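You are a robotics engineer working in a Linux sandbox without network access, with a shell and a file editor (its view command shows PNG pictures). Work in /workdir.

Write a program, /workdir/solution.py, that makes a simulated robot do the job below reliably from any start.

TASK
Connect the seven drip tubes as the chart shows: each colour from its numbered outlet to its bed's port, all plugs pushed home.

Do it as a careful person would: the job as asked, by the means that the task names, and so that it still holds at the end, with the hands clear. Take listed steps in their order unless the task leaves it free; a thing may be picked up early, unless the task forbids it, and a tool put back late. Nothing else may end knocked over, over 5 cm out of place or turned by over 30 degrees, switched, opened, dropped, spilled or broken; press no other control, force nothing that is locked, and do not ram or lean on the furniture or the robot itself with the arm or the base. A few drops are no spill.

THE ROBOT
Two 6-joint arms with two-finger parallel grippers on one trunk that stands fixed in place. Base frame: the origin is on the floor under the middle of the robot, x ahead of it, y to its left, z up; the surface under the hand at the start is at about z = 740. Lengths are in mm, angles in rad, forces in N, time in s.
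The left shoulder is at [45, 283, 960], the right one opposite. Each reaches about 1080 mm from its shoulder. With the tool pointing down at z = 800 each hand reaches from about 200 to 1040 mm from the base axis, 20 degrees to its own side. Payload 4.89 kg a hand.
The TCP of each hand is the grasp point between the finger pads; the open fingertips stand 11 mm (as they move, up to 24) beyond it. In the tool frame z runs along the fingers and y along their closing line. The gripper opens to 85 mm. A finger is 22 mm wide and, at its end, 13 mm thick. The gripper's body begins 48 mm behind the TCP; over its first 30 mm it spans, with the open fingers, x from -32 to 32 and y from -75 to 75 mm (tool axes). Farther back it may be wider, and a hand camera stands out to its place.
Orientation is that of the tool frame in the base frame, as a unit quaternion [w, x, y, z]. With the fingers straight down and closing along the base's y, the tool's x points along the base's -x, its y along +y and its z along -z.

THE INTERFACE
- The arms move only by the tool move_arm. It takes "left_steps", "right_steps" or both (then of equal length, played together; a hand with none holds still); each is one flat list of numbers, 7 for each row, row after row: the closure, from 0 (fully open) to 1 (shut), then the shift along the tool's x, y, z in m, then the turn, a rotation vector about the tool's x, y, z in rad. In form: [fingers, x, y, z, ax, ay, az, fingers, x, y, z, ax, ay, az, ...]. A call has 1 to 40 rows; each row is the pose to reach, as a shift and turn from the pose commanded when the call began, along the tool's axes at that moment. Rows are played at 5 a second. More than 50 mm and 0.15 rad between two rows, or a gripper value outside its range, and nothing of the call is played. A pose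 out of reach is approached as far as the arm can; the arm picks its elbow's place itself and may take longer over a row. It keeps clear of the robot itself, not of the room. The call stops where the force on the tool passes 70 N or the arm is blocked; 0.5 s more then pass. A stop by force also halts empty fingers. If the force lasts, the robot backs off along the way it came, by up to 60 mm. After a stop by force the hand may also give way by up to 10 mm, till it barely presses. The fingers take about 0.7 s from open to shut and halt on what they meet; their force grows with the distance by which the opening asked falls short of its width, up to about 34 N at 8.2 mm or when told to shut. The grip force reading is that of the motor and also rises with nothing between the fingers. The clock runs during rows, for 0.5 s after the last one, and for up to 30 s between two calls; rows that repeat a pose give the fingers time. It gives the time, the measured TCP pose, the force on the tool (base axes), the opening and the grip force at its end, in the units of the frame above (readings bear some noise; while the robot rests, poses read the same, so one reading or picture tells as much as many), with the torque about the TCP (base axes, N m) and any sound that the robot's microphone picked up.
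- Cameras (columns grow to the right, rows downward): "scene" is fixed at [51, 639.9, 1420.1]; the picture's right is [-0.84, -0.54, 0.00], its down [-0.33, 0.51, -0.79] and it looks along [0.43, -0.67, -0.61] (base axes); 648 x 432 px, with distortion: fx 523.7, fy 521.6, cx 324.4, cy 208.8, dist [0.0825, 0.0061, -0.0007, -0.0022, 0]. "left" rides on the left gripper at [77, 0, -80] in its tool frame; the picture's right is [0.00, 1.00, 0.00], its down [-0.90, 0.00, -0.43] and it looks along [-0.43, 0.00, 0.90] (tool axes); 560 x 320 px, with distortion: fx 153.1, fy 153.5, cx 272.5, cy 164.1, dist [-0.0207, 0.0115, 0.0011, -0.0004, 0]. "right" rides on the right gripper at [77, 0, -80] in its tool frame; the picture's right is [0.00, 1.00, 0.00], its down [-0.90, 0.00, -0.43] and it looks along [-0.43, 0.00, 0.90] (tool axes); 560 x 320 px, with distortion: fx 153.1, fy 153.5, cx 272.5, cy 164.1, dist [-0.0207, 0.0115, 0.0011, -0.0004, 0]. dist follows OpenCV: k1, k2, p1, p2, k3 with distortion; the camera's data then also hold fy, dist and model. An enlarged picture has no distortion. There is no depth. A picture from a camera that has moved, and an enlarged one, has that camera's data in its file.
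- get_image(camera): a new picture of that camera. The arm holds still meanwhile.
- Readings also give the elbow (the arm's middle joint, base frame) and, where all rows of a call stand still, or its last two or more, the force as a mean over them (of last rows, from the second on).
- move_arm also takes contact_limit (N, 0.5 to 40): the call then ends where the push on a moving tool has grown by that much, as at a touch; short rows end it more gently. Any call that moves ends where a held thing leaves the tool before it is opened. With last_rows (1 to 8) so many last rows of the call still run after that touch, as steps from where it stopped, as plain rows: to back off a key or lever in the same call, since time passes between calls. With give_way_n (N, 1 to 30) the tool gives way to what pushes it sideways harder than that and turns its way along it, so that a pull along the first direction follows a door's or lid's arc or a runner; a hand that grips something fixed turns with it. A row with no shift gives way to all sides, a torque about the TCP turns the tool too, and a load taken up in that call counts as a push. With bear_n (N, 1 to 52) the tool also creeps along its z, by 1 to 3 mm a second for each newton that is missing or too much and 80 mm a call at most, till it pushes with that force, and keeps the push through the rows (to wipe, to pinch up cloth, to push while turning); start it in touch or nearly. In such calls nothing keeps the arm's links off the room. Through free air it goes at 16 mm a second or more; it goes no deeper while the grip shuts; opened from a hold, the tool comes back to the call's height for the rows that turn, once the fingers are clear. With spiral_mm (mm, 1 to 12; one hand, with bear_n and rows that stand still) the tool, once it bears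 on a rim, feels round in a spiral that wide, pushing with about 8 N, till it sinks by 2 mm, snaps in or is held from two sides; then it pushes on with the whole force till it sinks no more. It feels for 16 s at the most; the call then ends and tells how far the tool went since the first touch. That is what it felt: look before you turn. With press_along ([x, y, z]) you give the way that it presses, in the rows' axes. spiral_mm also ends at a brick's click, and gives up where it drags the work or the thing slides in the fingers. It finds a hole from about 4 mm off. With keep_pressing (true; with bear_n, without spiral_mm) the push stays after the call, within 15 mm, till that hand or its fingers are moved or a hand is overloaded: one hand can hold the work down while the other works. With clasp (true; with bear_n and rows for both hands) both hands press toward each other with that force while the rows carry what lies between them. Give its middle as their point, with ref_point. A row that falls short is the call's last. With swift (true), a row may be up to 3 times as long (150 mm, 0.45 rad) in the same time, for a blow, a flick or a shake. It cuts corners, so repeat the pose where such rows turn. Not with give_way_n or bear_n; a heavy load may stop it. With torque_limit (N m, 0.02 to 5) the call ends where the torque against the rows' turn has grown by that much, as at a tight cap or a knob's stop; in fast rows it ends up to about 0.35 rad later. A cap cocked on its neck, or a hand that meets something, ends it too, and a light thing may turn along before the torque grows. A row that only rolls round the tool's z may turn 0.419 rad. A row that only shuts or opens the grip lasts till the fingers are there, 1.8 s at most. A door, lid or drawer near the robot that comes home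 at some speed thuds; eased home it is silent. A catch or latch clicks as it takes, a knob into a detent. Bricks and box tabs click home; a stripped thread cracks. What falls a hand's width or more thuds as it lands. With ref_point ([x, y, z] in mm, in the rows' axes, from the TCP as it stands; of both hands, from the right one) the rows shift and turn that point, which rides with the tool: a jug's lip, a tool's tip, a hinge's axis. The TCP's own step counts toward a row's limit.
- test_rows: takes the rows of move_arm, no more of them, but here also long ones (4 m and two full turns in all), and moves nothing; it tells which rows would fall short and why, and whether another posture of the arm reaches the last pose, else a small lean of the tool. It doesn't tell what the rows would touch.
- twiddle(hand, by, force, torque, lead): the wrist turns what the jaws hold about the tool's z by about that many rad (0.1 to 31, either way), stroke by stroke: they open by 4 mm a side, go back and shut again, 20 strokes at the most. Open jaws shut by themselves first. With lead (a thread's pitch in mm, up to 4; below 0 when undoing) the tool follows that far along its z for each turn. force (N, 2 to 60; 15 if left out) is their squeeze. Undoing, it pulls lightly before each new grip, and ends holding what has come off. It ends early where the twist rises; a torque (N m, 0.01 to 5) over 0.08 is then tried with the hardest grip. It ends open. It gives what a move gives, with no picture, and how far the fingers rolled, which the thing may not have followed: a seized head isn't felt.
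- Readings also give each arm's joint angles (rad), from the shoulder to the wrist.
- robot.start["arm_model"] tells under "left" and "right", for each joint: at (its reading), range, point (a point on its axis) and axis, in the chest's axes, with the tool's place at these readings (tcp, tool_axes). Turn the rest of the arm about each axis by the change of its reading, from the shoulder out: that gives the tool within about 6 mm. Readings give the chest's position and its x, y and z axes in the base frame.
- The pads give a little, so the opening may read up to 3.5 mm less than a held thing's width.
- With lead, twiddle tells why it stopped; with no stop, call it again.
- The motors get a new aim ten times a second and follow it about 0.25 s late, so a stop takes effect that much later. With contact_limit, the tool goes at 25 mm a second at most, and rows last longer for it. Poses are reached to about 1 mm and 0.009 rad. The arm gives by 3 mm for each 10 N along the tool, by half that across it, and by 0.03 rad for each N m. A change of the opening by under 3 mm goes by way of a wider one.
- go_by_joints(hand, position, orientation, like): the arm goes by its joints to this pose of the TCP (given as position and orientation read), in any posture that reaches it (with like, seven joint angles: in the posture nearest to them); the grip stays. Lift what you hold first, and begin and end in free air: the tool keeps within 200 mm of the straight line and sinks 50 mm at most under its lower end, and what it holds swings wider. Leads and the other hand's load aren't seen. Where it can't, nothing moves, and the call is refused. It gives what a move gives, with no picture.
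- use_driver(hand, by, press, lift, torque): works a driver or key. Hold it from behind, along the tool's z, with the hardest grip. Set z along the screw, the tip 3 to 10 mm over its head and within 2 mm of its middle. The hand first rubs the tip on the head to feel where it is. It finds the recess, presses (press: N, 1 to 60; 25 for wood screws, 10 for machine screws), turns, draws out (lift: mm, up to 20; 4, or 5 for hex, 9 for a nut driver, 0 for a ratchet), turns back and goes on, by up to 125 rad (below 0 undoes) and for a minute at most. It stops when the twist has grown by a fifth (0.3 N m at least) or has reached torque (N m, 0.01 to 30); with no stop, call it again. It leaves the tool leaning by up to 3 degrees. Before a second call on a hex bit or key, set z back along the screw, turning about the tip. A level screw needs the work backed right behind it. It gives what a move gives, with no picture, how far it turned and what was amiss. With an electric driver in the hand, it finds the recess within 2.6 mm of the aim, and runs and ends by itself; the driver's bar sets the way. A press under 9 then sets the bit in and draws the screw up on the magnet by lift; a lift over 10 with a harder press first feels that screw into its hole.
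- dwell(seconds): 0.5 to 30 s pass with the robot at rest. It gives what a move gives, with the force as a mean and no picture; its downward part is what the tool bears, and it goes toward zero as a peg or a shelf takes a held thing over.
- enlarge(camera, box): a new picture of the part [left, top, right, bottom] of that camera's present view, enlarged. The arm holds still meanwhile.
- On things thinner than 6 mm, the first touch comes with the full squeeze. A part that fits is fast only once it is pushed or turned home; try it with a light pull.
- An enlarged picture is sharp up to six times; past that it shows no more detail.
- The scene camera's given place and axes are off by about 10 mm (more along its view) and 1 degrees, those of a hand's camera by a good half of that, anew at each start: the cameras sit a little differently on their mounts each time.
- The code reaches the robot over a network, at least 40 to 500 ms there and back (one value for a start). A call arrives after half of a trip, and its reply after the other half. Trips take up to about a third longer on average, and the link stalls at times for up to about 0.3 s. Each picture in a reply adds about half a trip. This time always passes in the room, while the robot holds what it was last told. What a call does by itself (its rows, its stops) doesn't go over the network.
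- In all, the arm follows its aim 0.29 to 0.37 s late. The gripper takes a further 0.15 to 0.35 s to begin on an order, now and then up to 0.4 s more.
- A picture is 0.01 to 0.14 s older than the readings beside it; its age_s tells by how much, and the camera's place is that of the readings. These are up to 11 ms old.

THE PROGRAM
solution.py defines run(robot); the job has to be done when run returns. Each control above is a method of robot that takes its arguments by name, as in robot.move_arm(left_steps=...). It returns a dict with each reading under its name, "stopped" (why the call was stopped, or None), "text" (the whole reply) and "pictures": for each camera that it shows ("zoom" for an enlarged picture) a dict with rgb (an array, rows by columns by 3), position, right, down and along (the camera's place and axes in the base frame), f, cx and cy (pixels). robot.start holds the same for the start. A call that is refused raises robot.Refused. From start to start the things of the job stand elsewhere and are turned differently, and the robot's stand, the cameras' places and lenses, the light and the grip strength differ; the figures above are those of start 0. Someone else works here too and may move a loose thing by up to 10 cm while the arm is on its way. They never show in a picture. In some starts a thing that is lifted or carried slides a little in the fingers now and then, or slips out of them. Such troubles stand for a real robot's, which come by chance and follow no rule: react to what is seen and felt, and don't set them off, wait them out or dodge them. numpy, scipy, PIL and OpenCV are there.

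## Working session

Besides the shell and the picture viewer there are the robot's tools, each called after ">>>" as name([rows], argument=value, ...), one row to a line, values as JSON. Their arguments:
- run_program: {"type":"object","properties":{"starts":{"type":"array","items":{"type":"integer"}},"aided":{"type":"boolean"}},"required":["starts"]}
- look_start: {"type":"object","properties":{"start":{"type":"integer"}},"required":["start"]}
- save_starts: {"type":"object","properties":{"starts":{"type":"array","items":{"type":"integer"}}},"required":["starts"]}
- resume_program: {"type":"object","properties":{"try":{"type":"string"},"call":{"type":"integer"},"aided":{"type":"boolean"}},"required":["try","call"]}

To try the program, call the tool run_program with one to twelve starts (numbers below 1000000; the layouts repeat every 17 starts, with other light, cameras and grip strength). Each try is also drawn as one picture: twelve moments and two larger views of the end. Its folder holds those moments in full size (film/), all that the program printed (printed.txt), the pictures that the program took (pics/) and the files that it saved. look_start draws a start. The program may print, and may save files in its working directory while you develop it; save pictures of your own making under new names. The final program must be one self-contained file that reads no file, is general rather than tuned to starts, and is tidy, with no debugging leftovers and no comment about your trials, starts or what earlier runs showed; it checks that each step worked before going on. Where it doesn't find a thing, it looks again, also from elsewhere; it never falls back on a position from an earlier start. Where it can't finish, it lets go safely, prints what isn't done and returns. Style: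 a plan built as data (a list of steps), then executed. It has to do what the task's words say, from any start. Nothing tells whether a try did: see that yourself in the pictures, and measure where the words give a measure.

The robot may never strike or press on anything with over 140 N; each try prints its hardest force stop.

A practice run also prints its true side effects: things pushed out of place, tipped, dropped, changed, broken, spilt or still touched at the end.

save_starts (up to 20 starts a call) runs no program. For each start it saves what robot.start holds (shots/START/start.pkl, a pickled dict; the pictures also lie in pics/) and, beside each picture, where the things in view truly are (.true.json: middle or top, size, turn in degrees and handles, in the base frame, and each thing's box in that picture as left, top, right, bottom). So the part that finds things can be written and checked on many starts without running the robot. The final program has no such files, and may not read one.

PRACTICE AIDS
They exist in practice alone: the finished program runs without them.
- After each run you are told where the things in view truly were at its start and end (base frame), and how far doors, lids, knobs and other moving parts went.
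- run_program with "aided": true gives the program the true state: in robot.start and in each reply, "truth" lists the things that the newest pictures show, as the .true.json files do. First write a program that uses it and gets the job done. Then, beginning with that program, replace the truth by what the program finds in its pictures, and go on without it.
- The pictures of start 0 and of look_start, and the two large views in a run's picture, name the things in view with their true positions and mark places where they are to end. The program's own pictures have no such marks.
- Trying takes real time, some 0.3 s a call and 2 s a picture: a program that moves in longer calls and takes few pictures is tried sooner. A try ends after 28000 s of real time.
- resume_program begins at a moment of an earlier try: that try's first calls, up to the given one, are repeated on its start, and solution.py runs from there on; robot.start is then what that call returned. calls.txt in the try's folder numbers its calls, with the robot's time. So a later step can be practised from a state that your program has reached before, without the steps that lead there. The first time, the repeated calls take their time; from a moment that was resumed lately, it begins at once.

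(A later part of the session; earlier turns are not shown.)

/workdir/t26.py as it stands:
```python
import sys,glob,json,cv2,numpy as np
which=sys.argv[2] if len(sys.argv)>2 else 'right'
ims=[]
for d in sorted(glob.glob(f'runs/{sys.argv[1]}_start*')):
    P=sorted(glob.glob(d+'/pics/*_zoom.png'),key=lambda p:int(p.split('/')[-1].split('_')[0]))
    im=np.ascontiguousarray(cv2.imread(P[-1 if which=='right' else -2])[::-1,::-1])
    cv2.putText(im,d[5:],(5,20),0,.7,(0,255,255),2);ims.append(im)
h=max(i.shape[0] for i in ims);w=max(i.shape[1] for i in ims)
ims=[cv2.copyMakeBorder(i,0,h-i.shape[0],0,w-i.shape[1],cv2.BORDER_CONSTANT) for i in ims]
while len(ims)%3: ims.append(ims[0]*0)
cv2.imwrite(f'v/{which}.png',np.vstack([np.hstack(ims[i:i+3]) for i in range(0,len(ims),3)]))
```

>>> run_program(starts=[63,65])

```text
start 63: the program ran to its end; ended at 1074 s after 500 calls; force stops 0; side effects: none; picture: runs/038_start63/film.png
truly, at the start (base frame, mm): red drip tube middle [456.0, 342.0, 744.0]; red plug middle [552.0, 310.0, 747.0], turned -95.0 degrees; red plug middle [556.0, 356.0, 747.0], turned -96.0 degrees; blue drip tube middle [459.0, 244.0, 744.0]; blue plug middle [546.0, 191.0, 747.0], turned -108.0 degrees; blue plug middle [560.0, 237.0, 747.0], turned -108.0 degrees; yellow drip tube middle [476.0, 413.0, 748.0]; yellow plug middle [486.0, 518.0, 748.0], turned 161.0 degrees; yellow plug middle [556.0, 483.0, 748.0], turned 146.0 degrees; green drip tube middle [394.0, 136.0, 744.0]; green plug middle [473.0, 71.0, 747.0], turned -115.0 degrees; green plug middle [494.0, 115.0, 747.0], turned -116.0 degrees; orange drip tube middle [474.0, -111.0, 746.0]; orange plug middle [572.0, -117.0, 747.0], turned -100.0 degrees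; orange plug middle [563.0, -167.0, 747.0], turned -103.0 degrees; purple drip tube middle [380.0, -94.0, 744.0]
truly, at the end (base frame, mm): red drip tube middle [490.0, 263.0, 792.0]; red plug middle [583.0, 335.0, 790.0], turned 91.0 degrees; red plug middle [583.0, 190.0, 790.0], turned 90.0 degrees; blue drip tube middle [503.0, 263.0, 787.0]; blue plug middle [583.0, 150.0, 790.0], turned -91.0 degrees; blue plug middle [583.0, 374.0, 790.0], turned -88.0 degrees; yellow drip tube middle [495.0, 204.0, 781.0]; yellow plug middle [583.0, 110.0, 790.0], turned -91.0 degrees; yellow plug middle [583.0, 295.0, 790.0], turned -89.0 degrees; green drip tube middle [496.0, 163.0, 779.0]; green plug middle [583.0, 255.0, 790.0], turned 91.0 degrees; green plug middle [583.0, 70.0, 790.0], turned 89.0 degrees; orange drip tube middle [491.0, -52.0, 784.0]; orange plug middle [583.0, -115.0, 790.0], turned 89.0 degrees; orange plug middle [583.0, 30.0, 790.0], turned 90.0 degrees; purple drip tube middle [495.0, -103.0, 785.0]

start 65: the program ran to its end; ended at 1031 s after 494 calls; force stops 0; side effects: none; picture: runs/038_start65/film.png
truly, at the start (base frame, mm): red drip tube middle [297.0, -8.0, 743.0]; red plug middle [398.0, -16.0, 747.0], turned -81.0 degrees; red plug middle [391.0, 31.0, 747.0], turned -81.0 degrees; blue drip tube middle [480.0, 8.0, 744.0]; blue plug middle [565.0, -48.0, 747.0], turned -110.0 degrees; blue plug middle [581.0, -3.0, 747.0], turned -110.0 degrees; yellow drip tube middle [528.0, 271.0, 744.0]; yellow plug middle [615.0, 257.0, 747.0], turned -105.0 degrees; yellow plug middle [628.0, 303.0, 747.0], turned -105.0 degrees; green drip tube middle [520.0, 147.0, 744.0]; green plug middle [618.0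, 119.0, 747.0], turned -92.0 degrees; green plug middle [619.0, 167.0, 747.0], turned -92.0 degrees; orange drip tube middle [521.0, -328.0, 750.0]; orange plug middle [604.0, -276.0, 748.0], turned -67.0 degrees; orange plug middle [623.0, -320.0, 747.0], turned -66.0 degrees; purple drip tube middle [433.0, -288.0, 744.0]
truly, at the end (base frame, mm): red drip tube middle [540.0, 114.0, 792.0]; red plug middle [633.0, 40.0, 790.0], turned -90.0 degrees; red plug middle [633.0, 185.0, 790.0], turned -89.0 degrees; blue drip tube middle [553.0, 114.0, 785.0]; blue plug middle [633.0, 1.0, 790.0], turned -91.0 degrees; blue plug middle [633.0, 225.0, 790.0], turned -88.0 degrees; yellow drip tube middle [547.0, 61.0, 792.0]; yellow plug middle [633.0, 145.0, 790.0], turned 91.0 degrees; yellow plug middle [633.0, -40.0, 790.0], turned 90.0 degrees; green drip tube middle [546.0, 12.0, 779.0]; green plug middle [633.0, 105.0, 790.0], turned 92.0 degrees; green plug middle [634.0, -80.0, 790.0], turned 90.0 degrees; orange drip tube middle [542.0, -197.0, 778.0]; orange plug middle [634.0, -264.0, 790.0], turned 89.0 degrees; orange plug middle [633.0, -120.0, 790.0], turned 90.0 degrees; purple drip tube middle [545.0, -253.0, 786.0]
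```

```bash
cd /workdir && python t26.py 038 right && cmp solution.py final_035.py && cmp solution.py runs/038_start63/solution.py && echo "solution.py is the tested file"; for f in runs/03[568]_start*/printed.txt; do [ -s $f ] && { echo $f; sort $f | uniq -c; }; done; ls -d runs/03[568]_start* | wc -l; grep -n "open(\|pickle\|truth" solution.py; awk 'length>120' solution.py | wc -l
```

```text
solution.py is the tested file
runs/035_start2024/printed.txt
      1 take_plug: no purple plug was seen dangling
runs/035_start765432/printed.txt
      3 take_plug: no green plug was seen dangling
      1 take_plug: the right hand fell short of its goal
runs/035_start94438/printed.txt
      3 take_plug: no red plug was seen dangling
runs/036_start476007/printed.txt
      3 take_plug: no green plug was seen dangling
runs/036_start60023/printed.txt
      1 take_plug: stopped in row 8 (right hand): the held thing left the tool; the commanded pose is now the measured one
runs/036_start816005/printed.txt
      1 take_plug: stopped in row 9 (left hand): the held thing left the tool; the commanded pose is now the measured one
26
0
```

View /workdir/v/right.png

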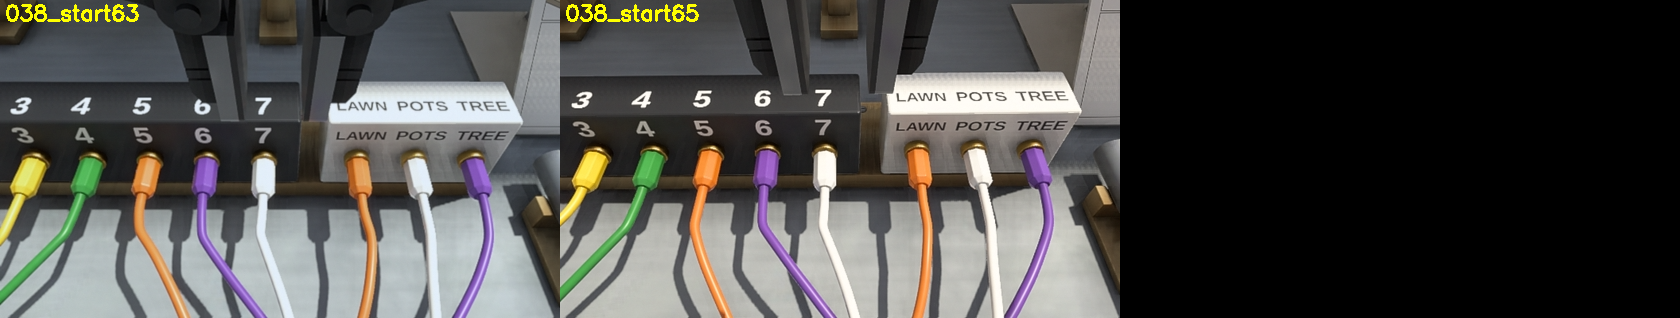

